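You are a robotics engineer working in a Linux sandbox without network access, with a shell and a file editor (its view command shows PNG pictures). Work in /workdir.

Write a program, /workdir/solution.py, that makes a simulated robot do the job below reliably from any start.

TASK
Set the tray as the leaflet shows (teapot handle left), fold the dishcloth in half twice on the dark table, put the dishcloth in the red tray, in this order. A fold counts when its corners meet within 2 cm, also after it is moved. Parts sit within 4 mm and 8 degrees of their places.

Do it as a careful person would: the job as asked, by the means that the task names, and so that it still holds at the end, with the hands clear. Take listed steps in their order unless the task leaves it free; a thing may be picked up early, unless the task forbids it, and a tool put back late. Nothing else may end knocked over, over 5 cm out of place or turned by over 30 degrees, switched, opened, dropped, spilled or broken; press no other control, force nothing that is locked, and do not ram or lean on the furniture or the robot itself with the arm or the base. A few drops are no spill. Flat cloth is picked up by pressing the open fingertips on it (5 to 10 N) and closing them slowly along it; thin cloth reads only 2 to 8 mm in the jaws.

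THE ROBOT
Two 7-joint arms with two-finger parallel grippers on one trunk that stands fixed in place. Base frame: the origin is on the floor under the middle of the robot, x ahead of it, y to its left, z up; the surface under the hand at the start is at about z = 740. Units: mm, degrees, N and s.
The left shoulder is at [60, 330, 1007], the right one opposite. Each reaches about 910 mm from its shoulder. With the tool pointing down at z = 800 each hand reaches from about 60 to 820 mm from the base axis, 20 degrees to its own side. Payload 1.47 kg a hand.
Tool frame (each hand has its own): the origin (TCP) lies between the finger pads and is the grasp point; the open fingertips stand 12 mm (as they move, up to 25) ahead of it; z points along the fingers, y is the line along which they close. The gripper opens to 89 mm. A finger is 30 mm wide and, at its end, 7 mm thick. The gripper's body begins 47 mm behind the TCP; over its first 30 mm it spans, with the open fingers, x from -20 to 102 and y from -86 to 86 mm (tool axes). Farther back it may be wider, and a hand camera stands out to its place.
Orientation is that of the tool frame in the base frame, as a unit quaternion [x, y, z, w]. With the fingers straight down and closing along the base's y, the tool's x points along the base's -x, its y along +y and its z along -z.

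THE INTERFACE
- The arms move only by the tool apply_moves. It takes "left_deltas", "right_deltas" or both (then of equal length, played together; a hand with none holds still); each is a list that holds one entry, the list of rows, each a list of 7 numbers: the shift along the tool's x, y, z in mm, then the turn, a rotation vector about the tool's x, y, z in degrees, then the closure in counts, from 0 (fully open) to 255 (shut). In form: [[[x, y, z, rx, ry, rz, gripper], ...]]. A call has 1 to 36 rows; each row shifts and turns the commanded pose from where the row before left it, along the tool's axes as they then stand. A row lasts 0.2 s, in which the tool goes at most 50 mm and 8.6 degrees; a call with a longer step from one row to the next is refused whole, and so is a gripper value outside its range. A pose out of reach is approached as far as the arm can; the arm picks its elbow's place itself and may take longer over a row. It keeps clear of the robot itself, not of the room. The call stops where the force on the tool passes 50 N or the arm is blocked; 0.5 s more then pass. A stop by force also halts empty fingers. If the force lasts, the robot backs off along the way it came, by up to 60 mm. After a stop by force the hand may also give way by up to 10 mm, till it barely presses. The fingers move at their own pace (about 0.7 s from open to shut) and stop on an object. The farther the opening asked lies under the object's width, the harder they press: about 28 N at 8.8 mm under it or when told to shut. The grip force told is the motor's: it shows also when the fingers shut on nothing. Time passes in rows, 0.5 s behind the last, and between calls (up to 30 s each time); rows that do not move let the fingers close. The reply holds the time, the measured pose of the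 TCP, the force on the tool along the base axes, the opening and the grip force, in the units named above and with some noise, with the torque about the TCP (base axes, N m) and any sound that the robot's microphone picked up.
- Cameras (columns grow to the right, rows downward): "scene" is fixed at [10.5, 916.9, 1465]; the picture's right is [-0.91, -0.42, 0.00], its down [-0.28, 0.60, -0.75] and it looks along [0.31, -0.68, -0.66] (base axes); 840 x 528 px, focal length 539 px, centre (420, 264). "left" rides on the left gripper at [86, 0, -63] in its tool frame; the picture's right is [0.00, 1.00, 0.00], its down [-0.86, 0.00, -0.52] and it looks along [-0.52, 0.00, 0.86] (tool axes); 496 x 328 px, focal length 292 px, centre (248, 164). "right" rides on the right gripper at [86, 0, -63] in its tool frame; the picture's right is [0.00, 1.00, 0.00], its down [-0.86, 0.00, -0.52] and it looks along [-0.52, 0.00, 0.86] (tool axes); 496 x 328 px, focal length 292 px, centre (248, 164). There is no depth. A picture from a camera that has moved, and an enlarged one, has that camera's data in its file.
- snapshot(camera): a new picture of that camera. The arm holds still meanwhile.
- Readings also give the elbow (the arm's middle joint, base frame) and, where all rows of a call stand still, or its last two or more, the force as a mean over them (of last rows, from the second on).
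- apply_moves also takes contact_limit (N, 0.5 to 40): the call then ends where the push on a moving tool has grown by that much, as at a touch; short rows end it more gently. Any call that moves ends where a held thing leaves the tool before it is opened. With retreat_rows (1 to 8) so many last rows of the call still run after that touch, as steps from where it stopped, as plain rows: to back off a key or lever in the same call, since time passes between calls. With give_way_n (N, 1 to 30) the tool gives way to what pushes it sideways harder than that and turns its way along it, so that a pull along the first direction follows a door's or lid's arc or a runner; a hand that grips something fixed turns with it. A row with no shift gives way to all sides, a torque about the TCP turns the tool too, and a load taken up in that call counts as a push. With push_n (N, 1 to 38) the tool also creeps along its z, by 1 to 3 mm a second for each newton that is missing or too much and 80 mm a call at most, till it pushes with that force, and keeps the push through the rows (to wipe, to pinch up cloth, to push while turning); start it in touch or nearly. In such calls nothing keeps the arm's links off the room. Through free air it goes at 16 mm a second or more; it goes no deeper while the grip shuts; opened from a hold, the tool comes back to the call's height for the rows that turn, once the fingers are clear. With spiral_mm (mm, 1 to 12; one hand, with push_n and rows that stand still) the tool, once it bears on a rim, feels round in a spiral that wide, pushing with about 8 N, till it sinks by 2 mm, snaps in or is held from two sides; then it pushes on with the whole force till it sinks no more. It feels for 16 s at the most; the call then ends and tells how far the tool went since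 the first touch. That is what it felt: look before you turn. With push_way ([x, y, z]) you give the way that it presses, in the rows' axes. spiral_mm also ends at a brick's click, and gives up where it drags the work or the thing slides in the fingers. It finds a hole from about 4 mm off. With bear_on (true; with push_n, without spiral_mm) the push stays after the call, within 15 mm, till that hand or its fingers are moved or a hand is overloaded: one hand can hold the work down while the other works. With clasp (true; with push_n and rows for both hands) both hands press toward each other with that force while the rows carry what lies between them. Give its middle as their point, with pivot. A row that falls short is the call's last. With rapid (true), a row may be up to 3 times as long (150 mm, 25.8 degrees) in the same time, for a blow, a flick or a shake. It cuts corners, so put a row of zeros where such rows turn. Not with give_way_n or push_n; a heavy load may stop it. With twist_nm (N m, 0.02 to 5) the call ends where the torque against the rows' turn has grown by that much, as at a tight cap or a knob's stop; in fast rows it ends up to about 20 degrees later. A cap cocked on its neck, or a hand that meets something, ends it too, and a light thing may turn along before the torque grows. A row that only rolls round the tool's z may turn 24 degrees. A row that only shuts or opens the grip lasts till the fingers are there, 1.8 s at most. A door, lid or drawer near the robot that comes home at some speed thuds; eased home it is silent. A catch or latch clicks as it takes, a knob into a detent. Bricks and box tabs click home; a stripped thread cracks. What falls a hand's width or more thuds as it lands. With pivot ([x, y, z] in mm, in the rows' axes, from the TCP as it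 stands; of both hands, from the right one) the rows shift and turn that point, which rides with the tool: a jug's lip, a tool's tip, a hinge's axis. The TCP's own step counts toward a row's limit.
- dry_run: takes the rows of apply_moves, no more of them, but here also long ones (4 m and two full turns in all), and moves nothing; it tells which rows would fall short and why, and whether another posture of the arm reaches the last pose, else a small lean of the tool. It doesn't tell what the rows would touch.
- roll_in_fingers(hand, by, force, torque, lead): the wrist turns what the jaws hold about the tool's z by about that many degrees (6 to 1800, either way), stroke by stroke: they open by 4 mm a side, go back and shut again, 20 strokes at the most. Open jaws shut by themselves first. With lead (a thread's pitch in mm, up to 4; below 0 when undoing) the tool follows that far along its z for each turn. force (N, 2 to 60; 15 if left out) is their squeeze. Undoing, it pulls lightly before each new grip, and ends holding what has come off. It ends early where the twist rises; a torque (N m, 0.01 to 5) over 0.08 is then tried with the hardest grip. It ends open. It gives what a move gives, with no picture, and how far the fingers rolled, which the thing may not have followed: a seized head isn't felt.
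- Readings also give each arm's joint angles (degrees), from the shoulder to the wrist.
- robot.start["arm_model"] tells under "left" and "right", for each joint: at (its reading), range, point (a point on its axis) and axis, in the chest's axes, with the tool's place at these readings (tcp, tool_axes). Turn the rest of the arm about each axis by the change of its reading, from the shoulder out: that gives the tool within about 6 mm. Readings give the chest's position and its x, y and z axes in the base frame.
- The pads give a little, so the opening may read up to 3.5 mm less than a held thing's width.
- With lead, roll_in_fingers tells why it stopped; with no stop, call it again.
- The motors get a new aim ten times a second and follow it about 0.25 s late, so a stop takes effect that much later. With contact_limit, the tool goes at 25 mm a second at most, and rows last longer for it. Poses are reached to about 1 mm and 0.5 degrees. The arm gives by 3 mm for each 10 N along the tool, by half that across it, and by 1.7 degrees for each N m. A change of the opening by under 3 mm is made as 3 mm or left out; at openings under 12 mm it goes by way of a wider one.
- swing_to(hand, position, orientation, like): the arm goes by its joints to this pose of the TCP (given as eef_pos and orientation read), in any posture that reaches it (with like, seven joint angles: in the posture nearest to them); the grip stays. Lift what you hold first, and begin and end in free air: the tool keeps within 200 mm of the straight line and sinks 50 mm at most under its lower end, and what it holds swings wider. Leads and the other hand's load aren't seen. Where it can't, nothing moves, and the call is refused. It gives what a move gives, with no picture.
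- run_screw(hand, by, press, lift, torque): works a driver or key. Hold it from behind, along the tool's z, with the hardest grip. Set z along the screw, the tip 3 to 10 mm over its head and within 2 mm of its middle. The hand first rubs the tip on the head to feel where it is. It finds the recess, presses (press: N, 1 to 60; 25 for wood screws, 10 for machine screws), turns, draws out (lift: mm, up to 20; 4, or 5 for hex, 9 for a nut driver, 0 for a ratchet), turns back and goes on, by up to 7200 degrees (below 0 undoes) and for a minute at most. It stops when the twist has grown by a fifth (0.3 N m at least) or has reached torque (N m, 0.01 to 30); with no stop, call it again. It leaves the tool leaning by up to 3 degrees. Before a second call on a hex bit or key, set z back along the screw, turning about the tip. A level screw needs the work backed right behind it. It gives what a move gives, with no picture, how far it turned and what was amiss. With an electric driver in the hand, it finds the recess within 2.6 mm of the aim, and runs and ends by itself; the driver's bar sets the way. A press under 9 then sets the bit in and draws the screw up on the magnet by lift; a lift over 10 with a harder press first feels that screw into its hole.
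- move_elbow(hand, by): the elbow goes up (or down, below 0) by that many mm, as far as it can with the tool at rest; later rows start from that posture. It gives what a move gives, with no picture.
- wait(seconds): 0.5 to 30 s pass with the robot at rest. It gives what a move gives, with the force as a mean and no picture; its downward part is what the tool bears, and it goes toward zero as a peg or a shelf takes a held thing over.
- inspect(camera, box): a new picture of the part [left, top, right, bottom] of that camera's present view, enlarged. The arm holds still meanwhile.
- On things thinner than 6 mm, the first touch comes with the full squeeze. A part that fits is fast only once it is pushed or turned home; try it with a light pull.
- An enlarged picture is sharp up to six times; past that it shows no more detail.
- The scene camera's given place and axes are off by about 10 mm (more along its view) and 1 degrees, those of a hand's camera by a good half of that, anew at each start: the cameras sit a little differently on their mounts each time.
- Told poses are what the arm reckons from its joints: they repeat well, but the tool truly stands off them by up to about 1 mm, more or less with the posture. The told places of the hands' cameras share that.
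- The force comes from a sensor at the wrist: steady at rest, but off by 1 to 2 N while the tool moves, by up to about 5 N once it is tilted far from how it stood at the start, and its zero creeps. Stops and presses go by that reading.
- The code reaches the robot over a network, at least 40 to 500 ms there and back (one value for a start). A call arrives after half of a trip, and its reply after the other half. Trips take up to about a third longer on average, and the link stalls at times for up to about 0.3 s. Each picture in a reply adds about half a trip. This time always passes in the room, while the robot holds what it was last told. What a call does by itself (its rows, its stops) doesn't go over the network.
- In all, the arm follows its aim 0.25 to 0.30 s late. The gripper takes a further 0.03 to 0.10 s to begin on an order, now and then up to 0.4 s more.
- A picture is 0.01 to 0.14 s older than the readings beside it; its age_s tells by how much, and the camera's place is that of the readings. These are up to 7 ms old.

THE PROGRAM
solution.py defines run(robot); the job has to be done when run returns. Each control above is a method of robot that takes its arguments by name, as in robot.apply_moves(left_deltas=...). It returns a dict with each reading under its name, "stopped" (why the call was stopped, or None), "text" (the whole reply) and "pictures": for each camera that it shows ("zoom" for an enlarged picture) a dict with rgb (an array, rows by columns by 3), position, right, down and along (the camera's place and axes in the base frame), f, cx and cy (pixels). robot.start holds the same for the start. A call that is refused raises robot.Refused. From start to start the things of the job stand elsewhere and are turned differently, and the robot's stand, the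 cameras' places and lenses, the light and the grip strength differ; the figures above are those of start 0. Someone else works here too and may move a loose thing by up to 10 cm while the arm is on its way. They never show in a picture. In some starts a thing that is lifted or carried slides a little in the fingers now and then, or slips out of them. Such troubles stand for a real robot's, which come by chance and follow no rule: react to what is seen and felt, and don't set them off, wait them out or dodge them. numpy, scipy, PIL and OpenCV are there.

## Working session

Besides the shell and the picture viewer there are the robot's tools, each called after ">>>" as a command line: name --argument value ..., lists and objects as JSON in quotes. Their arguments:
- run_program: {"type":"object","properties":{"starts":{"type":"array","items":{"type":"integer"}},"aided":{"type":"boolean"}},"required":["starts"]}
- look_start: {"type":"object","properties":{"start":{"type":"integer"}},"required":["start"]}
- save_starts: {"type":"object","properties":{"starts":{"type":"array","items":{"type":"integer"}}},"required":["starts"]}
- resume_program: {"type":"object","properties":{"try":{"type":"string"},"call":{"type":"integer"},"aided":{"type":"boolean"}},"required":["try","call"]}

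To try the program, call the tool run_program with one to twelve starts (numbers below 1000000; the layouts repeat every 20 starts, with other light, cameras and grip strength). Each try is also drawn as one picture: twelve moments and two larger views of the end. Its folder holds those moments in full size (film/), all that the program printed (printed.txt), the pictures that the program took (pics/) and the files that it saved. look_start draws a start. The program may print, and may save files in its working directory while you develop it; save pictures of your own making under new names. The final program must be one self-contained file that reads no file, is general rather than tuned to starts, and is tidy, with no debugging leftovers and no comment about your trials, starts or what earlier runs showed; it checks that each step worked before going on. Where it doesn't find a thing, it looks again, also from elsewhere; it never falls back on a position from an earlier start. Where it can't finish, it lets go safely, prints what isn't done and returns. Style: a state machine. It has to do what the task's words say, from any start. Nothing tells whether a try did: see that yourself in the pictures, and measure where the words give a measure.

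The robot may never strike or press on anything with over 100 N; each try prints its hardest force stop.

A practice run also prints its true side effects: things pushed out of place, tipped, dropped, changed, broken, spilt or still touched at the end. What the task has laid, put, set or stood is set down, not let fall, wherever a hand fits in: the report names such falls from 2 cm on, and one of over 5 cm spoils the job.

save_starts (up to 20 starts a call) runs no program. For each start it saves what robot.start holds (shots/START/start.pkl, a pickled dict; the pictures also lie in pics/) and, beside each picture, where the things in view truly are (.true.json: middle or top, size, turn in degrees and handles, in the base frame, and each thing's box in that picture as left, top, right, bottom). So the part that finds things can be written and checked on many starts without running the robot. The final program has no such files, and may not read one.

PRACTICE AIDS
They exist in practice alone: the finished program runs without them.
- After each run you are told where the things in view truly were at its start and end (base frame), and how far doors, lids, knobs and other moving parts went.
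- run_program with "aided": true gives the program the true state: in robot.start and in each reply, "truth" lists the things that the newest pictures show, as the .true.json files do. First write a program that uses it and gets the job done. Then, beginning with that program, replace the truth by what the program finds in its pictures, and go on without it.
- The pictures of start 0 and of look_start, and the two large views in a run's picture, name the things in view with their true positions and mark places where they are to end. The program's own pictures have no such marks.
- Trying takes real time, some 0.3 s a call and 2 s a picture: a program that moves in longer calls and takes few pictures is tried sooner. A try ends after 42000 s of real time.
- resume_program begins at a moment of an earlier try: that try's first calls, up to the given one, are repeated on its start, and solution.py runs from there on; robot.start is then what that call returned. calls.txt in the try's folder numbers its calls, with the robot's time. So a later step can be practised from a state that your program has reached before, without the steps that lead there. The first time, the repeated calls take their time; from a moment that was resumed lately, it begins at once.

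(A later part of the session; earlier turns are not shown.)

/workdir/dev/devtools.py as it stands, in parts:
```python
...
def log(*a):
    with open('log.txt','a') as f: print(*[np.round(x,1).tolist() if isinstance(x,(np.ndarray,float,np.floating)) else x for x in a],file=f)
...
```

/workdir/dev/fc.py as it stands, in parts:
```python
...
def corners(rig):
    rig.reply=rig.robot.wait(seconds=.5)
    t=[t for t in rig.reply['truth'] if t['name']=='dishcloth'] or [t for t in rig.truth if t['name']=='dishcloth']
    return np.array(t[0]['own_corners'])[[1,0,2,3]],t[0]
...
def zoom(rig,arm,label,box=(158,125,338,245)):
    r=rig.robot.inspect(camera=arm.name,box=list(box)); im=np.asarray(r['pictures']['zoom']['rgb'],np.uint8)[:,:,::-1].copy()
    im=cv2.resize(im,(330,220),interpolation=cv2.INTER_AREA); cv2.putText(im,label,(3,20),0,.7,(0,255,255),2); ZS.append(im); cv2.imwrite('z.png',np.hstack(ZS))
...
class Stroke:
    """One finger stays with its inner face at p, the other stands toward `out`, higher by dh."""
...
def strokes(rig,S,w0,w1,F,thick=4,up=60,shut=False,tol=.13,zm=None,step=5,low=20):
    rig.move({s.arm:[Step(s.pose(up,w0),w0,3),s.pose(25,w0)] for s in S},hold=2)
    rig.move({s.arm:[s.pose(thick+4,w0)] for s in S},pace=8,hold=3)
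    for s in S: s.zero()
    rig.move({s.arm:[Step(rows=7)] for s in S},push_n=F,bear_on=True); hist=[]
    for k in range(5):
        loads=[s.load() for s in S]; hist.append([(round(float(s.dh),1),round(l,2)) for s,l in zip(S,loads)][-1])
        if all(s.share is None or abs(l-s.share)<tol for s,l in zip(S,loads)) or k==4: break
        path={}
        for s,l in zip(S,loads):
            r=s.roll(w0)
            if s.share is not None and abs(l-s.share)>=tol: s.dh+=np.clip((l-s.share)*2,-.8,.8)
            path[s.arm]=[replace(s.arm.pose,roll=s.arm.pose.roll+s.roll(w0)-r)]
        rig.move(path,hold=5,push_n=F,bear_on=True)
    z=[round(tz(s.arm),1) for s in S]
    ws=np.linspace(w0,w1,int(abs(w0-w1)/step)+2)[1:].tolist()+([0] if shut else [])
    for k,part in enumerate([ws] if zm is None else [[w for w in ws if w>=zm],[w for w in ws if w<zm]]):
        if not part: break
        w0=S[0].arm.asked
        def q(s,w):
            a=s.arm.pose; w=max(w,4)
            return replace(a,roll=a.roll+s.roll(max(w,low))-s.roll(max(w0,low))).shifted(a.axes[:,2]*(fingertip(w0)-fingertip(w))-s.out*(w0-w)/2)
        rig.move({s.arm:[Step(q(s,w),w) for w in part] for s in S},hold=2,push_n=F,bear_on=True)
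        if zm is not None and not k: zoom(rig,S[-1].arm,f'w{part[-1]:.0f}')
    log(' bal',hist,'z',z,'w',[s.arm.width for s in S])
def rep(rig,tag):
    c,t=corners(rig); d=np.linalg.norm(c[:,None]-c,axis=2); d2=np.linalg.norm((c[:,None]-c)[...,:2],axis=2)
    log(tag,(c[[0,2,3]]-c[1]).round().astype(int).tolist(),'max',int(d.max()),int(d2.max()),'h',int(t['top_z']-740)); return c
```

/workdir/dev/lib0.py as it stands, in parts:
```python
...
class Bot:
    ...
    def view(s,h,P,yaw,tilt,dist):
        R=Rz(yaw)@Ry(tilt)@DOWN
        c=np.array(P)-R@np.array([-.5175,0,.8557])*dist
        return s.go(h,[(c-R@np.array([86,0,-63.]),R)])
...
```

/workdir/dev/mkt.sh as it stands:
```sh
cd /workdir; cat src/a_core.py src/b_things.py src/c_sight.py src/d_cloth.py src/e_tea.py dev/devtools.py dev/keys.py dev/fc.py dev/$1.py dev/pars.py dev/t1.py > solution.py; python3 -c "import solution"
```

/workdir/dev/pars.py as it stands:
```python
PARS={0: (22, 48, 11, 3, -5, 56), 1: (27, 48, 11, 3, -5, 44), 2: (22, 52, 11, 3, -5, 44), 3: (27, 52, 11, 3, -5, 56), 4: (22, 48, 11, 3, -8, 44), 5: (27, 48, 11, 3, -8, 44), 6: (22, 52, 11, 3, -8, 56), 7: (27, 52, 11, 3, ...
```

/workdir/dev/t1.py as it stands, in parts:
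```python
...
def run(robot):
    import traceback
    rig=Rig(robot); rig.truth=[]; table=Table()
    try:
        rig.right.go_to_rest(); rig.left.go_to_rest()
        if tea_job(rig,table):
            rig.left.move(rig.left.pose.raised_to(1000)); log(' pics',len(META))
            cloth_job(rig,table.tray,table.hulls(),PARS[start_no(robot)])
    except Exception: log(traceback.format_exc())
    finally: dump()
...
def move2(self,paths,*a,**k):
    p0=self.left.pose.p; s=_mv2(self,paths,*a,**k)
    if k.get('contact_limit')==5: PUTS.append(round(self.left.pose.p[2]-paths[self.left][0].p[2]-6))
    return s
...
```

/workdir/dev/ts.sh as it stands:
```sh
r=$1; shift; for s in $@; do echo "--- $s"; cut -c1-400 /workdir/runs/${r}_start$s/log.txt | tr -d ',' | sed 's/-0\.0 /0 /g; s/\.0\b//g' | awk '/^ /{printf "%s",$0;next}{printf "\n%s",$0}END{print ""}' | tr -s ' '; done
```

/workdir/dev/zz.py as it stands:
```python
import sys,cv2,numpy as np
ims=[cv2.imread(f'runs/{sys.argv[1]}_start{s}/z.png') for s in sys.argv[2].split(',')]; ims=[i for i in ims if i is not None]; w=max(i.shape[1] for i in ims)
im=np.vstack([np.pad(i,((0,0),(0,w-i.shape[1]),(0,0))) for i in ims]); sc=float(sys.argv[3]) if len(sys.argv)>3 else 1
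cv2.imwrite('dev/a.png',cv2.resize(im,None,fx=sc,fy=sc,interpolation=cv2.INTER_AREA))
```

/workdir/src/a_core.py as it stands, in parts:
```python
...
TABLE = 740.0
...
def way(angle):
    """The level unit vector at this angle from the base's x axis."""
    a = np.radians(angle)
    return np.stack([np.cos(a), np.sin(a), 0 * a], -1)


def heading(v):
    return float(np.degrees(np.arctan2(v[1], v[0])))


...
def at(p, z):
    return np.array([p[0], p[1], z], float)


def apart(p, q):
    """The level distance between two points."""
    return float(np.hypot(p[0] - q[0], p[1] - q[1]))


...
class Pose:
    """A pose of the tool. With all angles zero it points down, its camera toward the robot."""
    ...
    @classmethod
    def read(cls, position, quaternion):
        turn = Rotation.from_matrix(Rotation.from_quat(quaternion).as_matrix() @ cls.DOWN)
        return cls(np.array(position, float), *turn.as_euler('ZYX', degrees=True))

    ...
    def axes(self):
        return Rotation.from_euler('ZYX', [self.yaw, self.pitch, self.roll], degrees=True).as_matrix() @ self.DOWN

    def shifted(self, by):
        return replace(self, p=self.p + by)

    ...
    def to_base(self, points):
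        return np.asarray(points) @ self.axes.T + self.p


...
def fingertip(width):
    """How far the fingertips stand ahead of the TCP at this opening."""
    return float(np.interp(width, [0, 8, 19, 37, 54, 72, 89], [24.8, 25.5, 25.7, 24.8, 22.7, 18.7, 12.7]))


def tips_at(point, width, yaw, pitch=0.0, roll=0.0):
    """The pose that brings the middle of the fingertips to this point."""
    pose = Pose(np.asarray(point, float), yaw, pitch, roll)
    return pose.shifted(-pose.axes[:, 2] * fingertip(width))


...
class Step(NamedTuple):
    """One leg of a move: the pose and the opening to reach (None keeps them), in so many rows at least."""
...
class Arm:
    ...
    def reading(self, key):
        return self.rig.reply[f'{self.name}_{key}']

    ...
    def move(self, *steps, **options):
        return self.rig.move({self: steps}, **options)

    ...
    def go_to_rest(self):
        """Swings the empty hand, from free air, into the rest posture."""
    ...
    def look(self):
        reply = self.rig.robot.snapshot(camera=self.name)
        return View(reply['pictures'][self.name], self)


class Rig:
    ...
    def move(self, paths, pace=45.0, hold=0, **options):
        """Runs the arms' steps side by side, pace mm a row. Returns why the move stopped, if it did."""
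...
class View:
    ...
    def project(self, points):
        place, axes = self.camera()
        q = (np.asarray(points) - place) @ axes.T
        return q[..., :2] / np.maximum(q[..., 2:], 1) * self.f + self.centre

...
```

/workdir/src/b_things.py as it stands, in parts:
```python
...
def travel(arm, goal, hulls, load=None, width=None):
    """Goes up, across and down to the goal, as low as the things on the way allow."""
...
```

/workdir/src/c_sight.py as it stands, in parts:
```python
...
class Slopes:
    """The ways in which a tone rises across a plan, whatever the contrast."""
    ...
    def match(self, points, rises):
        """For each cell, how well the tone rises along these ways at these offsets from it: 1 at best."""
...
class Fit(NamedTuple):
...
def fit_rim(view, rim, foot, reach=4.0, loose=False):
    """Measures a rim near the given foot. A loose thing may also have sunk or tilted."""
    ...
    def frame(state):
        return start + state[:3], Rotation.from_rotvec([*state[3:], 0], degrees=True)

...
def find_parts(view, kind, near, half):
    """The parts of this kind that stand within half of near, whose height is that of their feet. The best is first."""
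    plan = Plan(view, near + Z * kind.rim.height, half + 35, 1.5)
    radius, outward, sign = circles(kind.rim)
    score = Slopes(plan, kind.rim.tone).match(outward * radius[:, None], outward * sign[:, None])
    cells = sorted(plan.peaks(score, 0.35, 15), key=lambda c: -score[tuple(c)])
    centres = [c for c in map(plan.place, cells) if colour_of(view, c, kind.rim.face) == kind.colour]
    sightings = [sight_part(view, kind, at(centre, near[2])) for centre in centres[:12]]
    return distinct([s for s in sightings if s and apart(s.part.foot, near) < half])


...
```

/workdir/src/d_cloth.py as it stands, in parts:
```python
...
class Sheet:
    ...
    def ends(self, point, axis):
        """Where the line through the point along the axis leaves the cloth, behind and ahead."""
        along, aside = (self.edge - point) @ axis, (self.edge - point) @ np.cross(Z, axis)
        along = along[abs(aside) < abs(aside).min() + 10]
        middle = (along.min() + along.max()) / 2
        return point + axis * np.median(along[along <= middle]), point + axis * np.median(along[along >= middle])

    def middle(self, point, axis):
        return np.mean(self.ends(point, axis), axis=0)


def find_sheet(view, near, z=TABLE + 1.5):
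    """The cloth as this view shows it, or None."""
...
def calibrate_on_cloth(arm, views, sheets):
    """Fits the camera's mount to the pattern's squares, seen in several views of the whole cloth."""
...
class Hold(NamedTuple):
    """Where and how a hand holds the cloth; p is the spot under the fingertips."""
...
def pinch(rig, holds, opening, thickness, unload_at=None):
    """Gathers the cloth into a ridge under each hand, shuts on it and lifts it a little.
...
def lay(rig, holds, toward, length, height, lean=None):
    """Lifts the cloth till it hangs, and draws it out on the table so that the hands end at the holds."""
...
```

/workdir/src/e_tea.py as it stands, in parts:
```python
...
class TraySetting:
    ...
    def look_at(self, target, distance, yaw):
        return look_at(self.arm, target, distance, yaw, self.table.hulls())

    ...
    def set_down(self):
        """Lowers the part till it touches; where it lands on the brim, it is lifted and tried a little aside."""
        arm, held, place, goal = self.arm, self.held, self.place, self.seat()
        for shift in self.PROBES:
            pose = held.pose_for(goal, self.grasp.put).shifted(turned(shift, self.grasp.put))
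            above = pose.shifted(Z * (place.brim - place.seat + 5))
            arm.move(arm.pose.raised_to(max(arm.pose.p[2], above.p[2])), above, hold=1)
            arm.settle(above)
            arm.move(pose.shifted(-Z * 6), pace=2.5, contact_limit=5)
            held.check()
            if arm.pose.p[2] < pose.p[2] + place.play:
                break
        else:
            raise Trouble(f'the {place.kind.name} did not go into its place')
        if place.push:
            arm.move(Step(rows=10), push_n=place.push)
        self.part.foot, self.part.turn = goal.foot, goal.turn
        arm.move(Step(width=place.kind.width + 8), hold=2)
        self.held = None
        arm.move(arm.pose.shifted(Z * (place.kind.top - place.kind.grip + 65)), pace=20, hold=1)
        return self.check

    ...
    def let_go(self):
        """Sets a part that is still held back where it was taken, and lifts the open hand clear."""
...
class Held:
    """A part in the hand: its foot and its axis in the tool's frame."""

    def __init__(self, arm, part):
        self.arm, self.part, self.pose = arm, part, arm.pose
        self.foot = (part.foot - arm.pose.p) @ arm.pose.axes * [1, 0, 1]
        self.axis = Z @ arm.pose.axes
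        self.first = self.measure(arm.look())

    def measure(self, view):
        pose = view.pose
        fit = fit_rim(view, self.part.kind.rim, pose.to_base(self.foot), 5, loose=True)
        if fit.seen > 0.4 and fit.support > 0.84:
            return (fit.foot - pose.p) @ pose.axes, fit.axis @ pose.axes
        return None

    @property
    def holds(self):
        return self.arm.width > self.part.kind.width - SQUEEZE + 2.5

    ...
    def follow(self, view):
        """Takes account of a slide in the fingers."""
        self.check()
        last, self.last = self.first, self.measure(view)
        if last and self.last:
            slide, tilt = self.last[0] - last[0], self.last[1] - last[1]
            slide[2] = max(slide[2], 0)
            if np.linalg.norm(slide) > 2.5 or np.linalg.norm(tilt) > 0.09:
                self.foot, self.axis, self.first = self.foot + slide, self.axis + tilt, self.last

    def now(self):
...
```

```bash
cd /workdir && python3 - <<'E'
p='src/c_sight.py'; s=open(p).read()
s=s.replace("score = Slopes(plan, kind.rim.tone).match(outward * radius[:, None], outward * sign[:, None])","score = Slopes(plan, kind.rim.tone).match(outward * (radius - 0.7 * sign)[:, None], outward * sign[:, None])")
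open(p,'w').write(s)
p='src/e_tea.py'; s=open(p).read()
s=s.replace('''    def measure(self, view):
        pose = view.pose
        fit = fit_rim(view, self.part.kind.rim, pose.to_base(self.foot), 5, loose=True)
        if fit.seen > 0.4 and fit.support > 0.84:
            return (fit.foot - pose.p) @ pose.axes, fit.axis @ pose.axes
        return None
''','''    def measure(self, view, slides=((0, 0),)):
        """Foot and axis as the view shows them, sought at each of these slides in turn; or None."""
        pose = view.pose
        for x, z in slides:
            fit = fit_rim(view, self.part.kind.rim, pose.to_base(self.foot + [x, 0, z]), 5, loose=True)
            if fit.seen > 0.4 and fit.support > (0.95 if x or z else 0.8):
                return (fit.foot - pose.p) @ pose.axes, fit.axis @ pose.axes
        return None
''')
s=s.replace('''        last, self.last = self.first, self.measure(view)
        if last and self.last:
            slide, tilt = self.last[0] - last[0], self.last[1] - last[1]
            slide[2] = max(slide[2], 0)
            if np.linalg.norm(slide) > 2.5 or np.linalg.norm(tilt) > 0.09:
                self.foot, self.axis, self.first = self.foot + slide, self.axis + tilt, self.last
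''','''        last = self.measure(view, self.SLIDES)
        if self.first and last:
            slide, tilt = np.subtract(last, self.first)
            if np.linalg.norm(slide) > 3.5 or np.linalg.norm(tilt) > 0.09:
                self.foot, self.axis = self.foot + slide * [1, 0, 1], self.axis + tilt
''')
s=s.replace('''    """A part in the hand: its foot and its axis in the tool's frame."""
''','''    """A part in the hand: its foot and its axis in the tool's frame."""

    SLIDES = ((0, 0), (0, 6), (0, -6), (0, 12), (0, -12), (7, 0), (-7, 0), (7, 8), (-7, 8), (0, 18))
''')
s=s.replace("arm.move(pose.shifted(-Z * 6), pace=2.5, contact_limit=5)","arm.move(pose.shifted(-Z * 16), pace=2.5, contact_limit=5)")
open(p,'w').write(s)
p='dev/t1.py'; s=open(p).read(); s=s.replace("paths[self.left][0].p[2]-6","paths[self.left][0].p[2]-16"); open(p,'w').write(s)
E
cat > dev/h0.py <<'E'
def fold1c(rig,tray,hulls,yoff=0):
    L,R=rig.left,rig.right; red=tray.centre+[-85,-625,0]
    L.go_to_rest()
    near=at([450,tray.centre[1]-350],740)
    s=find_sheet(look_at(R,near,500,120,hulls),near); near=s.centre
    views=[look_at(R,near+d,dist,yaw,hulls) for yaw,dist,d in ((270,440,0*X),(180,480,X*20),(90,440,X*60))]
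    sheets=[find_sheet(v,near) for v in views]; calibrate_on_cloth(R,views,sheets)
    sheets=[find_sheet(v,near) for v in views]; s=sheets[-1]
    a,b=s.ends(s.centre,s.y); P={R:s.middle(a+s.y*22,s.x),L:s.middle(b-s.y*22,s.x)}
    yaw=heading(P[L]-P[R]); holds={h:Hold(P[h],yaw) for h in P}; half=apart(P[L],P[R])/2
    for h in (R,L): travel(h,holds[h].pose(110,46),hulls,width=46)
    pinch(rig,holds,46,1)
    xf=min(red[0]-85,335); yc=max(tray.centre[1]-225-125+yoff,-175+yoff)
    lay(rig,{R:Hold(np.array([xf+140,yc-half,0]),90),L:Hold(np.array([xf+140,yc+half,0]),90)},X,s.size[0]/2-27,10)
    let_go(rig,[R,L],X); c,_=corners(rig); log('e1',(c[:2]-c[2:]).astype(int)[:,:2].tolist())
    travel(L,Pose(np.array([xf+30,yc+300,960]),30),hulls)
    near=at([xf+70,yc],740); s=find_sheet(look_at(R,near,340,180,hulls),near,743); log(' ',s.size.round())
    return s,xf,yc,red
def fold2(rig,s,hulls,d=28,m=48,hs=11,over=3,bx=-2):
    L,R=rig.left,rig.right; W2=m+5; u=s.y
    a,b=s.ends(s.centre-u*105,s.x); E={R:s.ends(b-s.x*25,s.y),L:s.ends(a+s.x*d,s.y)}
    yaws={R:(s.turn+180,-14),L:(s.turn,0)}
    S=[Stroke(h,E[h][0]+u*m,-u,yaws[h][0],-1.6,yaws[h][1],.3) for h in E]
    travel(R,S[0].pose(110,W2),hulls,width=W2)
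    travel(L,S[1].pose(110,W2).shifted(Y*150),hulls,width=W2)
    A={h:Hold(E[h][0]+u*m,*yaws[h]) for h in E}; B={h:Hold(E[h][1]-u*(m-2-over)+s.x*bx,*yaws[h]) for h in E}
    strokes(rig,S,W2,14,10,up=85,shut=True)
    rig.move({h:[A[h].pose(20)] for h in E},pace=8,hold=1); log(' w',L.width,R.width)
    rig.move({h:[A[h].pose(25,0,u*15),A[h].pose(48,0,u*45),B[h].pose(48,0,-u*35),B[h].pose(25,0,-u*8),B[h].pose(hs+2)] for h in E},pace=12,hold=2)
    rig.move({h:[Step(B[h].pose(hs+2,w,u*(w-4)/2),w) for w in (14,24,35,46)] for h in E},pace=12,hold=2)
    rig.move({h:[B[h].pose(hs,46,u*21),B[h].pose(hs,46,u*(21+m-8))] for h in E},pace=6,hold=2)
    rig.move({h:[Step(rows=8)] for h in E},push_n=10,bear_on=True)
    rig.move({h:[h.pose.shifted(Z*60)] for h in E},pace=12,hold=1); rep(rig,'F2'); zoom(rig,L,'end',(128,40,368,200))
    L.move(L.pose.shifted(Y*200+Z*100)); L.go_to_rest()
def scene(rig,p,label,r=45):
    c=rig.robot.start['pictures']['scene']; q=(p-c['position'])@np.array([c['right'],c['down'],c['along']]).T; u,v=q[:2]/q[2]*c['f']+[c['cx'],c['cy']]
    class S: name='scene'
    zoom(rig,S,label,(int(u-r*1.5),int(v-r),int(u+r*1.5),int(v+r)))
def spy(rig,arm,p,label,r=50):
    v=arm.look(); u,w=np.clip(v.project(p),[r*1.5,r],[496-r*1.5,328-r]); zoom(rig,arm,label,(int(u-r*1.5),int(w-r),int(u+r*1.5),int(w+r)))
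E
sed -i "s/    log(' bal',hist,'z',z,'w',\[s.arm.width for s in S\])/    log(' bal',len(hist),[s.arm.width for s in S])/" dev/fc.py
cat > dev/h1.py <<'E'
def cloth_job(rig,tray,hulls,par,yoff=0):
    L,R=rig.left,rig.right
    log('PAR',par); mode,W3,k1,k2=par
    s,xf,yc,red=fold1c(rig,tray,hulls,yoff)
    fold2(rig,s,hulls)
    near=at([xf+65,yc+70],740); s=find_sheet(look_at(R,near,330,180,hulls),near,746); zoom(rig,R,'stack',(100,10,400,210))
    a,b=s.ends(s.centre,s.y)
    def pin(dy=24):
        g=Hold(b-s.y*dy-s.x*25,s.turn+270,-20); travel(L,g.pose(100,60,Y*60),hulls,width=60); L.move(g.pose(50,60),g.pose(10,60),pace=15,hold=1); L.move(Step(rows=4),push_n=6,bear_on=True)
    def unpin(): L.move(L.pose.shifted(Z*20),L.pose.shifted(Z*110+Y*40))
    if mode=='B':
        h=Hold(a+s.y*k1,s.turn+90); travel(R,h.pose(110,W3),hulls,width=W3)
        travel(L,Hold(b+Y*40,270,-10).pose(120),hulls,width=80)
        pinch(rig,{R:h},W3,8,k2); rep(rig,'pinched'); spy(rig,L,h.p,'lifted'); w=R.width
        T=lambda y,z,w=0:Hold(red+Y*y,90).pose(z,w)
        R.move(T(170,55),T(95,62),T(35,55),pace=15,hold=1); scene(rig,R.pose.p+Y*50-Z*40,'mid'); R.move(T(-30,42),T(-60,25),T(-62,12),pace=12,hold=1); log(' w',w,R.width)
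        R.move(Step(rows=5),push_n=4,bear_on=True)
        R.move(*[Step(R.pose.shifted(R.pose.axes[:,2]*(fingertip(8)-fingertip(v))),v) for v in np.linspace(16,W3,6)],hold=2,push_n=4,bear_on=True)
        R.move(R.pose.shifted(Z*70),pace=15)
    if mode=='C':
        th=k1; yaw=s.turn+180; sg=np.sign(way(yaw+90)@s.y); roll=th*sg
        def P(q,z,w,yaw=yaw,roll=roll):
            t=np.radians(abs(roll)); return tips_at(at(q,TABLE+z)+(way(yaw-90)*np.cos(t)+Z*np.sin(t))*(w/2+7),w,yaw,0,roll)
        q=a-s.y*14+s.x*k2; travel(R,P(q,90,W3),hulls,width=W3); R.move(P(q,15,W3),hold=2); pin(50)
        R.move(P(q,-5,W3),pace=2,contact_limit=3); z0=R.pose.p[2]-P(q,0,W3).p[2]; log(' z0',z0,R.reading('force')); z0+=1.2
        R.move(P(q,z0,W3),hold=1); spy(rig,L,q,'start')
        R.move(P(q+s.y*42,z0,W3),pace=5,hold=1); spy(rig,L,q,'in'); zoom(rig,R,'in')
        q=q+s.y*42; R.move(*[Step(P(q,z0+1,max(v,6)),v) for v in np.linspace(W3,0,7)[1:]],hold=2); rep(rig,'pinched'); zoom(rig,R,'shut'); unpin()
        R.move(P(q-s.y*20,25,6),pace=10,hold=1); w=R.width
        T=lambda y,z,r=roll,w=6:P(red+Y*y,z,w,180,r)
        R.move(T(170,48),T(95,50),T(35,45),T(-30,32,roll*.7),T(-50,14,roll*.5),pace=15,hold=1); log(' w',w,R.width)
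        R.move(Step(T(-50,12,roll*.5,30),30,3),Step(rows=2),T(-70,12,roll*.5,30),T(-75,80,roll*.5,30),pace=10)
    rep(rig,'TRAY'); L.move(Step(Pose(L.pose.p+Z*60+Y*160,L.pose.yaw,0)))
    look_at(R,at(red-X*15,745),330,180,hulls); zoom(rig,R,'tray',(80,0,416,224))
E
python3 - <<'E'
P=[('B',56,10,None),('C',42,50,0),('B',70,12,22),('C',42,50,45),('B',56,25,20),('C',42,42,0),('B',46,8,None),('C',42,55,20)]
open('dev/pars.py','w').write('PARS='+repr({k:P[k%8] for k in range(20)})+'\n')
E
sed -i 's#dev/fc.py dev#dev/fc.py dev/h0.py dev#' dev/mk.sh dev/mkt.sh; sed -i 's/rig.right.go_to_rest()$/rig.right.go_to_rest()/' dev/f3.py; sh dev/mk.sh h1
```

```text
(no output)
```

>>> run_program --starts '[0,1,3,4,6,7,10,13]' --aided true

```text
start 0: the program crashed; ended at 118 s after 48 calls; force stops 0; side effects: towel basket was pushed out of place; picture: runs/048_start0/film.png
truly, at the start (base frame, mm): clay teapot middle [306.0, 307.0, 772.0], turned 4.0 degrees; tea strainer middle [249.0, 138.0, 758.0], turned 90.0 degrees; teapot lid middle [247.0, 55.0, 756.0], turned 78.0 degrees; green tea caddy middle [328.0, 168.0, 775.0], turned 87.0 degrees; caddy lid middle [338.0, 66.0, 750.0], turned 70.0 degrees; tasting cup middle [541.0, 437.0, 765.0], turned 134.0 degrees; tasting cup middle [255.0, 472.0, 765.0], turned -59.0 degrees; tasting cup middle [371.0, 447.0, 765.0], turned 74.0 degrees; tasting cup middle [432.0, 537.0, 765.0], turned -119.0 degrees; dishcloth middle [378.0, -133.0, 741.0], its own corners [[205.0, 13.0, 741.0], [200.0, -261.0, 741.0], [543.0, -273.0, 741.0], [548.0, 1.0, 742.0]], 100% lying open; dark table top [530.0, 0.0, 740.0], turned -90.0 degrees; towel basket top [400.0, -400.0, 745.0], turned -90.0 degrees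; bamboo tea tray middle [485.0, 225.0, 748.0], turned -90.0 degrees; tea tray leaflet middle [755.0, 148.0, 873.0], turned -90.0 degrees; red tray middle [400.0, -400.0, 755.0], turned -90.0 degrees
truly, at the end (base frame, mm): clay teapot middle [306.0, 307.0, 772.0], turned 4.0 degrees; tea strainer middle [249.0, 138.0, 758.0], turned 90.0 degrees; teapot lid middle [247.0, 55.0, 756.0], turned 78.0 degrees; green tea caddy middle [328.0, 168.0, 775.0], turned 87.0 degrees; caddy lid middle [338.0, 66.0, 750.0], turned 70.0 degrees; tasting cup middle [541.0, 437.0, 765.0], turned 134.0 degrees; tasting cup middle [255.0, 472.0, 765.0], turned -59.0 degrees; tasting cup middle [371.0, 447.0, 765.0], turned 74.0 degrees; tasting cup middle [432.0, 537.0, 765.0], turned -119.0 degrees; dishcloth middle [389.0, -72.0, 743.0], its own corners [[304.0, 2.0, 743.0], [308.0, -7.0, 752.0], [312.0, -20.0, 752.0], [313.0, -4.0, 741.0]], 28% lying open; dark table top [530.0, 0.0, 740.0], turned -90.0 degrees; towel basket top [420.0, -127.0, 751.0], turned -78.0 degrees; red tray middle [420.0, -128.0, 761.0], turned -78.0 degrees; bamboo tea tray middle [485.0, 225.0, 748.0], turned -90.0 degrees
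Traceback (most recent call last):
  File "solution.py", line 854, in run
    cloth_job(rig,tray,np.vstack([tray.hull(),[[tray.centre[0]-150,tray.centre[1]-60,130,815]]]),PARS[start_no(robot)],-35)
    ~~~~~~~~~^^^^^^^^^^^^^^^^^^^^^^^^^^^^^^^^^^^^^^^^^^^^^^^^^^^^^^^^^^^^^^^^^^^^^^^^^^^^^^^^^^^^^^^^^^^^^^^^^^^^^^^^^^^^^^
  File "solution.py", line 820, in cloth_job
    a,b=s.ends(s.centre,s.y)
        ^^^^^^
AttributeError: 'NoneType' object has no attribute 'ends'

start 1: the program ran to its end; ended at 173 s after 73 calls; force stops 1, the hardest at 50 N; side effects: towel basket was pushed out of place; picture: runs/048_start1/film.png
truly, at the start (base frame, mm): clay teapot middle [367.0, 294.0, 772.0], turned 1.0 degrees; tea strainer middle [361.0, 162.0, 758.0], turned 104.0 degrees; teapot lid middle [327.0, 77.0, 756.0], turned 90.0 degrees; green tea caddy middle [452.0, 164.0, 775.0], turned 94.0 degrees; caddy lid middle [431.0, 60.0, 750.0], turned 97.0 degrees; tasting cup middle [380.0, 542.0, 765.0], turned 46.0 degrees; tasting cup middle [772.0, 397.0, 765.0], turned 54.0 degrees; tasting cup middle [527.0, 416.0, 765.0], turned 47.0 degrees; tasting cup middle [376.0, 451.0, 765.0], turned -14.0 degrees; dishcloth middle [466.0, -130.0, 741.0], its own corners [[286.0, 7.0, 741.0], [295.0, -266.0, 741.0], [638.0, -261.0, 741.0], [629.0, 12.0, 742.0]], 100% lying open; dark table top [630.0, 0.0, 740.0], turned -90.0 degrees; towel basket top [500.0, -400.0, 745.0], turned -90.0 degrees; bamboo tea tray middle [585.0, 225.0, 748.0], turned -90.0 degrees; red tray middle [500.0, -400.0, 755.0], turned -90.0 degrees
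truly, at the end (base frame, mm): clay teapot middle [367.0, 294.0, 772.0], turned 1.0 degrees; tea strainer middle [361.0, 162.0, 758.0], turned 104.0 degrees; teapot lid middle [327.0, 77.0, 756.0], turned 90.0 degrees; green tea caddy middle [452.0, 164.0, 775.0], turned 94.0 degrees; caddy lid middle [431.0, 60.0, 750.0], turned 97.0 degrees; tasting cup middle [380.0, 542.0, 765.0], turned 46.0 degrees; tasting cup middle [772.0, 397.0, 765.0], turned 54.0 degrees; tasting cup middle [527.0, 416.0, 765.0], turned 47.0 degrees; tasting cup middle [376.0, 451.0, 765.0], turned -14.0 degrees; dishcloth middle [461.0, -350.0, 752.0], its own corners [[393.0, -357.0, 757.0], [407.0, -411.0, 741.0], [477.0, -449.0, 745.0], [339.0, -280.0, 741.0]], 31% lying open; dark table top [630.0, 0.0, 740.0], turned -90.0 degrees; towel basket top [606.0, -221.0, 746.0], turned -46.0 degrees; bamboo tea tray middle [585.0, 225.0, 748.0], turned -90.0 degrees; red tray middle [606.0, -221.0, 756.0], turned -46.0 degrees

start 3: the program ran to its end; ended at 167 s after 72 calls; force stops 0; side effects: towel basket was pushed out of place; picture: runs/048_start3/film.png
truly, at the start (base frame, mm): clay teapot middle [343.0, 243.0, 772.0], turned 0.0 degrees; tea strainer middle [280.0, 108.0, 758.0], turned 87.0 degrees; teapot lid middle [292.0, 17.0, 756.0], turned 76.0 degrees; green tea caddy middle [379.0, 102.0, 775.0], turned -90.0 degrees; caddy lid middle [397.0, 19.0, 750.0], turned 89.0 degrees; tasting cup middle [561.0, 428.0, 765.0], turned 93.0 degrees; tasting cup middle [354.0, 486.0, 765.0], turned -78.0 degrees; tasting cup middle [367.0, 405.0, 765.0], turned -51.0 degrees; tasting cup middle [637.0, 383.0, 765.0], turned -152.0 degrees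; dishcloth middle [498.0, -190.0, 741.0], its own corners [[325.0, -43.0, 741.0], [320.0, -317.0, 741.0], [663.0, -329.0, 741.0], [668.0, -55.0, 742.0]], 100% lying open; dark table top [580.0, -50.0, 740.0], turned -90.0 degrees; towel basket top [450.0, -450.0, 745.0], turned -90.0 degrees; bamboo tea tray middle [535.0, 175.0, 748.0], turned -90.0 degrees; red tray middle [450.0, -450.0, 755.0], turned -90.0 degrees; tea tray leaflet middle [799.0, 195.0, 873.0], turned -89.0 degrees
truly, at the end (base frame, mm): clay teapot middle [343.0, 243.0, 772.0], turned 0.0 degrees; tea strainer middle [280.0, 108.0, 758.0], turned 87.0 degrees; teapot lid middle [292.0, 17.0, 756.0], turned 76.0 degrees; green tea caddy middle [379.0, 102.0, 775.0], turned -90.0 degrees; caddy lid middle [397.0, 19.0, 750.0], turned 89.0 degrees; tasting cup middle [561.0, 428.0, 765.0], turned 93.0 degrees; tasting cup middle [354.0, 486.0, 765.0], turned -78.0 degrees; tasting cup middle [367.0, 405.0, 765.0], turned -51.0 degrees; tasting cup middle [637.0, 383.0, 765.0], turned -152.0 degrees; dishcloth middle [412.0, -203.0, 745.0], its own corners [[334.0, -63.0, 743.0], [326.0, -297.0, 741.0], [330.0, -285.0, 741.0], [345.0, -68.0, 741.0]], 45% lying open; dark table top [580.0, -50.0, 740.0], turned -90.0 degrees; towel basket top [460.0, -397.0, 745.0], turned -88.0 degrees; red tray middle [460.0, -397.0, 755.0], turned -88.0 degrees; bamboo tea tray middle [535.0, 175.0, 748.0], turned -90.0 degrees; tea tray leaflet middle [799.0, 195.0, 873.0], turned -89.0 degrees

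start 4: the program crashed; ended at 112 s after 48 calls; force stops 0; side effects: towel basket was pushed out of place; picture: runs/048_start4/film.png
truly, at the start (base frame, mm): clay teapot middle [306.0, 281.0, 772.0], turned 1.0 degrees; tea strainer middle [260.0, 161.0, 758.0], turned 88.0 degrees; teapot lid middle [259.0, 69.0, 756.0], turned 83.0 degrees; green tea caddy middle [342.0, 138.0, 775.0], turned 87.0 degrees; caddy lid middle [339.0, 51.0, 750.0], turned 96.0 degrees; tasting cup middle [383.0, 508.0, 765.0], turned -138.0 degrees; tasting cup middle [430.0, 421.0, 765.0], turned 107.0 degrees; tasting cup middle [284.0, 416.0, 765.0], turned 106.0 degrees; tasting cup middle [511.0, 487.0, 765.0], turned 70.0 degrees; dishcloth middle [372.0, -137.0, 741.0], its own corners [[195.0, 4.0, 741.0], [198.0, -269.0, 741.0], [541.0, -270.0, 741.0], [537.0, 3.0, 742.0]], 100% lying open; dark table top [530.0, 0.0, 740.0], turned -90.0 degrees; red tray middle [400.0, -400.0, 755.0], turned -90.0 degrees; bamboo tea tray middle [485.0, 225.0, 748.0], turned -90.0 degrees; tea tray leaflet middle [685.0, 293.0, 873.0], turned -90.0 degrees
truly, at the end (base frame, mm): clay teapot middle [306.0, 281.0, 772.0], turned 1.0 degrees; tea strainer middle [260.0, 161.0, 758.0], turned 88.0 degrees; teapot lid middle [259.0, 69.0, 756.0], turned 83.0 degrees; green tea caddy middle [342.0, 138.0, 775.0], turned 87.0 degrees; caddy lid middle [340.0, 67.0, 750.0], turned 95.0 degrees; tasting cup middle [383.0, 508.0, 765.0], turned -138.0 degrees; tasting cup middle [430.0, 421.0, 765.0], turned 107.0 degrees; tasting cup middle [284.0, 416.0, 765.0], turned 106.0 degrees; tasting cup middle [511.0, 487.0, 765.0], turned 70.0 degrees; dishcloth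 middle [388.0, -51.0, 743.0], its own corners [[306.0, 31.0, 743.0], [302.0, -11.0, 743.0], [320.0, -42.0, 748.0], [318.0, 29.0, 741.0]], 29% lying open; dark table top [530.0, 0.0, 740.0], turned -90.0 degrees; towel basket top [408.0, -123.0, 750.0], turned -81.0 degrees; red tray middle [409.0, -123.0, 760.0], turned -81.0 degrees; bamboo tea tray middle [485.0, 225.0, 748.0], turned -90.0 degrees; tea tray leaflet middle [685.0, 293.0, 873.0], turned -90.0 degrees
Traceback (most recent call last):
  File "solution.py", line 854, in run
    cloth_job(rig,tray,np.vstack([tray.hull(),[[tray.centre[0]-150,tray.centre[1]-60,130,815]]]),PARS[start_no(robot)],-35)
    ~~~~~~~~~^^^^^^^^^^^^^^^^^^^^^^^^^^^^^^^^^^^^^^^^^^^^^^^^^^^^^^^^^^^^^^^^^^^^^^^^^^^^^^^^^^^^^^^^^^^^^^^^^^^^^^^^^^^^^^
  File "solution.py", line 820, in cloth_job
    a,b=s.ends(s.centre,s.y)
        ^^^^^^
AttributeError: 'NoneType' object has no attribute 'ends'

start 6: the program ran to its end; ended at 152 s after 69 calls; force stops 0; side effects: none; picture: runs/048_start6/film.png
truly, at the start (base frame, mm): clay teapot middle [293.0, 293.0, 772.0], turned 0.0 degrees; tea strainer middle [292.0, 444.0, 758.0], turned -4.0 degrees; teapot lid middle [262.0, 75.0, 756.0], turned -103.0 degrees; green tea caddy middle [349.0, 152.0, 775.0], turned 77.0 degrees; caddy lid middle [274.0, 165.0, 750.0], turned 89.0 degrees; tasting cup middle [631.0, 499.0, 765.0], turned -167.0 degrees; tasting cup middle [472.0, 522.0, 765.0], turned 70.0 degrees; tasting cup middle [381.0, 528.0, 765.0], turned -154.0 degrees; tasting cup middle [420.0, 424.0, 765.0], turned 22.0 degrees; dishcloth middle [378.0, -126.0, 741.0], its own corners [[189.0, -3.0, 741.0], [217.0, -275.0, 741.0], [559.0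, -244.0, 741.0], [530.0, 28.0, 742.0]], 100% lying open; dark table top [530.0, 0.0, 740.0], turned -90.0 degrees; towel basket top [400.0, -400.0, 745.0], turned -90.0 degrees; bamboo tea tray middle [485.0, 225.0, 748.0], turned -90.0 degrees; tea tray leaflet middle [701.0, 209.0, 873.0], turned -87.0 degrees
truly, at the end (base frame, mm): clay teapot middle [293.0, 293.0, 772.0], turned 0.0 degrees; tea strainer middle [292.0, 444.0, 758.0], turned -4.0 degrees; teapot lid middle [262.0, 75.0, 756.0], turned -103.0 degrees; green tea caddy middle [349.0, 152.0, 775.0], turned 77.0 degrees; caddy lid middle [274.0, 165.0, 750.0], turned 89.0 degrees; tasting cup middle [631.0, 499.0, 765.0], turned -167.0 degrees; tasting cup middle [472.0, 522.0, 765.0], turned 70.0 degrees; tasting cup middle [381.0, 528.0, 765.0], turned -154.0 degrees; tasting cup middle [420.0, 424.0, 765.0], turned 22.0 degrees; dishcloth middle [388.0, -315.0, 755.0], its own corners [[318.0, -214.0, 742.0], [327.0, -436.0, 746.0], [350.0, -310.0, 741.0], [387.0, -145.0, 741.0]], 46% lying open; dark table top [530.0, 0.0, 740.0], turned -90.0 degrees; towel basket top [394.0, -416.0, 745.0], turned -93.0 degrees; bamboo tea tray middle [485.0, 225.0, 748.0], turned -90.0 degrees; red tray middle [394.0, -416.0, 755.0], turned -93.0 degrees; tea tray leaflet middle [701.0, 209.0, 873.0], turned -87.0 degrees

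start 7: the program ran to its end; ended at 164 s after 73 calls; force stops 0; side effects: towel basket was pushed out of place; picture: runs/048_start7/film.png
truly, at the start (base frame, mm): clay teapot middle [389.0, 343.0, 772.0], turned -6.0 degrees; tea strainer middle [338.0, 209.0, 758.0], turned 98.0 degrees; teapot lid middle [331.0, 126.0, 756.0], turned 94.0 degrees; green tea caddy middle [435.0, 198.0, 775.0], turned 83.0 degrees; caddy lid middle [452.0, 122.0, 750.0], turned 83.0 degrees; tasting cup middle [645.0, 488.0, 765.0], turned 62.0 degrees; tasting cup middle [624.0, 588.0, 765.0], turned 146.0 degrees; tasting cup middle [429.0, 483.0, 765.0], turned -67.0 degrees; tasting cup middle [451.0, 575.0, 765.0], turned -150.0 degrees; dishcloth middle [532.0, -87.0, 741.0], its own corners [[365.0, 66.0, 741.0], [349.0, -206.0, 741.0], [691.0, -233.0, 741.0], [707.0, 41.0, 742.0]], 100% lying open; dark table top [630.0, 50.0, 740.0], turned -90.0 degrees; towel basket top [500.0, -350.0, 745.0], turned -90.0 degrees; bamboo tea tray middle [585.0, 275.0, 748.0], turned -90.0 degrees; red tray middle [500.0, -350.0, 755.0], turned -90.0 degrees
truly, at the end (base frame, mm): clay teapot middle [389.0, 343.0, 772.0], turned -6.0 degrees; tea strainer middle [338.0, 209.0, 758.0], turned 98.0 degrees; teapot lid middle [331.0, 126.0, 756.0], turned 94.0 degrees; green tea caddy middle [435.0, 198.0, 775.0], turned 83.0 degrees; caddy lid middle [452.0, 122.0, 750.0], turned 83.0 degrees; tasting cup middle [645.0, 488.0, 765.0], turned 62.0 degrees; tasting cup middle [624.0, 588.0, 765.0], turned 146.0 degrees; tasting cup middle [429.0, 483.0, 765.0], turned -67.0 degrees; tasting cup middle [451.0, 575.0, 765.0], turned -150.0 degrees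; dishcloth middle [388.0, -39.0, 742.0], its own corners [[298.0, 63.0, 741.0], [312.0, 20.0, 746.0], [336.0, -201.0, 746.0], [316.0, 66.0, 741.0]], 41% lying open; dark table top [630.0, 50.0, 740.0], turned -90.0 degrees; red tray middle [493.0, -57.0, 758.0], turned -86.0 degrees; bamboo tea tray middle [585.0, 275.0, 748.0], turned -90.0 degrees

start 10: the program crashed; ended at 119 s after 48 calls; force stops 0; side effects: towel basket was pushed out of place; picture: runs/048_start10/film.png
truly, at the start (base frame, mm): clay teapot middle [274.0, 381.0, 772.0], turned -10.0 degrees; tea strainer middle [231.0, 251.0, 758.0], turned 99.0 degrees; teapot lid middle [244.0, 170.0, 756.0], turned 87.0 degrees; green tea caddy middle [549.0, 506.0, 775.0], turned -78.0 degrees; caddy lid middle [341.0, 224.0, 750.0], turned 95.0 degrees; tasting cup middle [314.0, 514.0, 765.0], turned -79.0 degrees; tasting cup middle [650.0, 605.0, 765.0], turned -61.0 degrees; tasting cup middle [459.0, 543.0, 765.0], turned 46.0 degrees; tasting cup middle [344.0, 623.0, 765.0], turned 60.0 degrees; dishcloth middle [428.0, -33.0, 741.0], its own corners [[243.0, 98.0, 741.0], [261.0, -175.0, 741.0], [604.0, -158.0, 741.0], [586.0, 115.0, 742.0]], 100% lying open; dark table top [530.0, 100.0, 740.0], turned -90.0 degrees; towel basket top [400.0, -300.0, 745.0], turned -90.0 degrees; bamboo tea tray middle [485.0, 325.0, 748.0], turned -90.0 degrees; tea tray leaflet middle [721.0, 326.0, 873.0], turned -96.0 degrees; red tray middle [400.0, -300.0, 755.0], turned -90.0 degrees
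truly, at the end (base frame, mm): clay teapot middle [274.0, 381.0, 772.0], turned -10.0 degrees; tea strainer middle [231.0, 251.0, 758.0], turned 99.0 degrees; teapot lid middle [244.0, 170.0, 756.0], turned 87.0 degrees; green tea caddy middle [549.0, 506.0, 775.0], turned -78.0 degrees; caddy lid middle [341.0, 224.0, 750.0], turned 95.0 degrees; tasting cup middle [314.0, 514.0, 765.0], turned -79.0 degrees; tasting cup middle [650.0, 605.0, 765.0], turned -61.0 degrees; tasting cup middle [459.0, 543.0, 765.0], turned 46.0 degrees; tasting cup middle [344.0, 623.0, 765.0], turned 60.0 degrees; dishcloth middle [381.0, 40.0, 744.0], its own corners [[279.0, 102.0, 743.0], [349.0, 53.0, 779.0], [377.0, -41.0, 745.0], [291.0, 102.0, 741.0]], 27% lying open; dark table top [530.0, 100.0, 740.0], turned -90.0 degrees; towel basket top [430.0, -29.0, 751.0], turned -76.0 degrees; red tray middle [430.0, -29.0, 761.0], turned -76.0 degrees; bamboo tea tray middle [485.0, 325.0, 748.0], turned -90.0 degrees; tea tray leaflet middle [721.0, 326.0, 873.0], turned -96.0 degrees
Traceback (most recent call last):
  File "solution.py", line 854, in run
    cloth_job(rig,tray,np.vstack([tray.hull(),[[tray.centre[0]-150,tray.centre[1]-60,130,815]]]),PARS[start_no(robot)],-35)
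    ~~~~~~~~~^^^^^^^^^^^^^^^^^^^^^^^^^^^^^^^^^^^^^^^^^^^^^^^^^^^^^^^^^^^^^^^^^^^^^^^^^^^^^^^^^^^^^^^^^^^^^^^^^^^^^^^^^^^^^^
  File "solution.py", line 820, in cloth_job
    a,b=s.ends(s.centre,s.y)
        ^^^^^^
AttributeError: 'NoneType' object has no attribute 'ends'

start 13: the program ran to its end; ended at 182 s after 71 calls; force stops 0; side effects: none; picture: runs/048_start13/film.png
truly, at the start (base frame, mm): clay teapot middle [390.0, 189.0, 772.0], turned 8.0 degrees; tea strainer middle [340.0, 51.0, 758.0], turned 86.0 degrees; teapot lid middle [352.0, -31.0, 756.0], turned 77.0 degrees; green tea caddy middle [459.0, 329.0, 775.0], turned 45.0 degrees; caddy lid middle [443.0, -57.0, 750.0], turned 99.0 degrees; tasting cup middle [448.0, 44.0, 765.0], turned -40.0 degrees; tasting cup middle [720.0, 437.0, 765.0], turned 57.0 degrees; tasting cup middle [565.0, 303.0, 765.0], turned 85.0 degrees; tasting cup middle [360.0, 340.0, 765.0], turned -176.0 degrees; dishcloth middle [511.0, -225.0, 741.0], its own corners [[339.0, -79.0, 741.0], [333.0, -352.0, 741.0], [676.0, -365.0, 741.0], [681.0, -92.0, 742.0]], 100% lying open; dark table top [630.0, -100.0, 740.0], turned -90.0 degrees; towel basket top [500.0, -500.0, 745.0], turned -90.0 degrees; bamboo tea tray middle [585.0, 125.0, 748.0], turned -90.0 degrees; tea tray leaflet middle [807.0, 31.0, 873.0], turned -84.0 degrees; red tray middle [500.0, -500.0, 755.0], turned -90.0 degrees
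truly, at the end (base frame, mm): clay teapot middle [390.0, 189.0, 772.0], turned 8.0 degrees; tea strainer middle [338.0, 61.0, 758.0], turned 91.0 degrees; teapot lid middle [356.0, 11.0, 756.0], turned 75.0 degrees; green tea caddy middle [459.0, 329.0, 775.0], turned 45.0 degrees; caddy lid middle [439.0, -43.0, 750.0], turned 97.0 degrees; tasting cup middle [448.0, 44.0, 765.0], turned -40.0 degrees; tasting cup middle [720.0, 437.0, 765.0], turned 57.0 degrees; tasting cup middle [565.0, 303.0, 765.0], turned 85.0 degrees; tasting cup middle [360.0, 340.0, 765.0], turned -176.0 degrees; dishcloth middle [504.0, -491.0, 750.0], its own corners [[420.0, -406.0, 748.0], [427.0, -434.0, 753.0], [426.0, -450.0, 759.0], [432.0, -410.0, 746.0]], 28% lying open; dark table top [630.0, -100.0, 740.0], turned -90.0 degrees; towel basket top [500.0, -500.0, 745.0], turned -90.0 degrees; red tray middle [500.0, -500.0, 755.0], turned -90.0 degrees; bamboo tea tray middle [585.0, 125.0, 748.0], turned -90.0 degrees; tea tray leaflet middle [807.0, 31.0, 873.0], turned -84.0 degrees
```

```bash
cd /workdir; sh dev/ts.sh 048 0 4 6 10 1 3 7 13; python3 dev/zz.py 048 0,4,6,10,1,3,7,13 0.75
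```

```text
--- 0

PAR ('B' 56 10 None)
e1 [[-10 4] [-10 5]] [176 284] bal 5 [8.7 31.5] w 26.2 8.4
F2 [[4 -9 9] [8 -22 9] [9 -6 -2]] max 25 23 h 14
--- 4

PAR ('B' 56 25 20)
e1 [[-1 1] [-12 2]] [182 290] bal 5 [8.8 25.9] w 24.8 9.4
STOP 94 the move fell short [('right' [457 -65 782] [-26 52 66 110 -43 66 60]) ('left' [334 -60 790] [20 21 35 127 -20 36 -111])] []
F2 [[-4 -42 0] [14 -73 5] [12 -2 -2]] max 74 74 h 27
--- 6

PAR ('B' 46 8 None)
e1 [[-5 2] [-14 2]] [177 281] bal 5 [0 0] w 0 0
F2 [[1 -271 -2] [6 -275 -2] [13 -2 -2]] max 275 275 h 13
pinched [[36 -271 0] [10 -268 -1] [15 4 -1]] max 275 275 h 48 w 2.5 2.5
TRAY [[9 -222 4] [32 -96 -1] [69 69 -1]] max 297 297 h 46
--- 10

PAR ('B' 70 12 22)
e1 [[-5 0] [-12 1]] [175 278] bal 5 [8.1 0] w 0 6.3
F2 [[70 -49 36] [98 -143 2] [12 0 -2]] max 173 173 h 39
--- 1

PAR ('C' 42 50 0)
e1 [[-6 2] [-10 4]] [176 284] bal 5 [5.5 2] w 2 4.7
F2 [[6 -62 1] [-5 -221 1] [10 -6 -2]] max 221 221 h 16 z0 1.3 [0 -0.2 1]
STOP 150.7 stopped in row 7 (right hand): the force on the tool passed its limit at 50 N (the readings are from after the stop); th [('right' [368 -129 773] [52 10 -38 154 96 51 -66])] []
pinched [[9 -64 1] [-18 -172 -2] [9 -7 -2]] max 172 172 h 27 w 2.3 2.3
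TRAY [[14 -54 -16] [84 -92 -12] [-54 77 -16]] max 218 218 h 47
--- 3

PAR ('C' 42 50 45)
e1 [[-8 5] [-12 5]] [176 281] bal 4 [0.8 0]
STOP 96.3 stopped in row 3 (right hand): the held thing left the tool; the commanded pose is now the measured one [('right' [475 -294 783] [-12 18 16 127 -4 50 7]) ('left' [354 -293 778] [56 60 16 58 -16 65 -108])] [] w 0 0
F2 [[-8 -270 -1] [-2 -271 -2] [11 -6 -2]] max 271 271 h 20 z0 4.5 [0.1 -0.2 0.8]
pinched [[-9 -227 1] [-4 -226 -2] [10 -6 -2]] max 227 227 h 38
STOP 151.3 stopped in row 3 (right hand): the held thing left the tool; the commanded pose is now the measured one [('right' [453 -327 777] [20 29 -44 130 67 77 -68])] []
STOP 156.5 the move fell short [('right' [454 -503 794] [18 32 -56 122 51 69 -68])] [] w 0 0
STOP 160 the move fell short [('right' [447 -514 840] [22 26 -61 121 43 72 -64])] []
TRAY [[-8 -234 -2] [-4 -222 -2] [11 -5 -2]] max 234 234 h 34
--- 7

PAR ('C' 42 55 20)
e1 [[-7 1] [-13 2]] [176 281] bal 5 [5.3 2.9] w 2 5.3
F2 [[17 -38 5] [30 -266 4] [19 3 0]] max 269 269 h 13 z0 14.3 [0.2 0.2 2.2]
pinched [[15 -43 5] [39 -264 6] [19 3 0]] max 267 267 h 14 w 0 0
TRAY [[14 -43 5] [38 -264 5] [18 3 0]] max 267 267 h 14
--- 13

PAR ('C' 42 42 0)
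e1 [[-1 1] [-13 4]] [179 329] bal 3 [13.3 12.7] w 13.3 13.3
F2 [[4 -3 6] [7 -9 11] [13 -2 -1]] max 15 13 h 22 z0 -1.2 [-0.1 0.1 1.6]
pinched [[5 -3 4] [7 -8 5] [13 -1 -2]] max 13 13 h 31 w 3.1 3.1
TRAY [[7 -28 5] [6 -44 11] [12 -4 -2]] max 45 44 h 27
```

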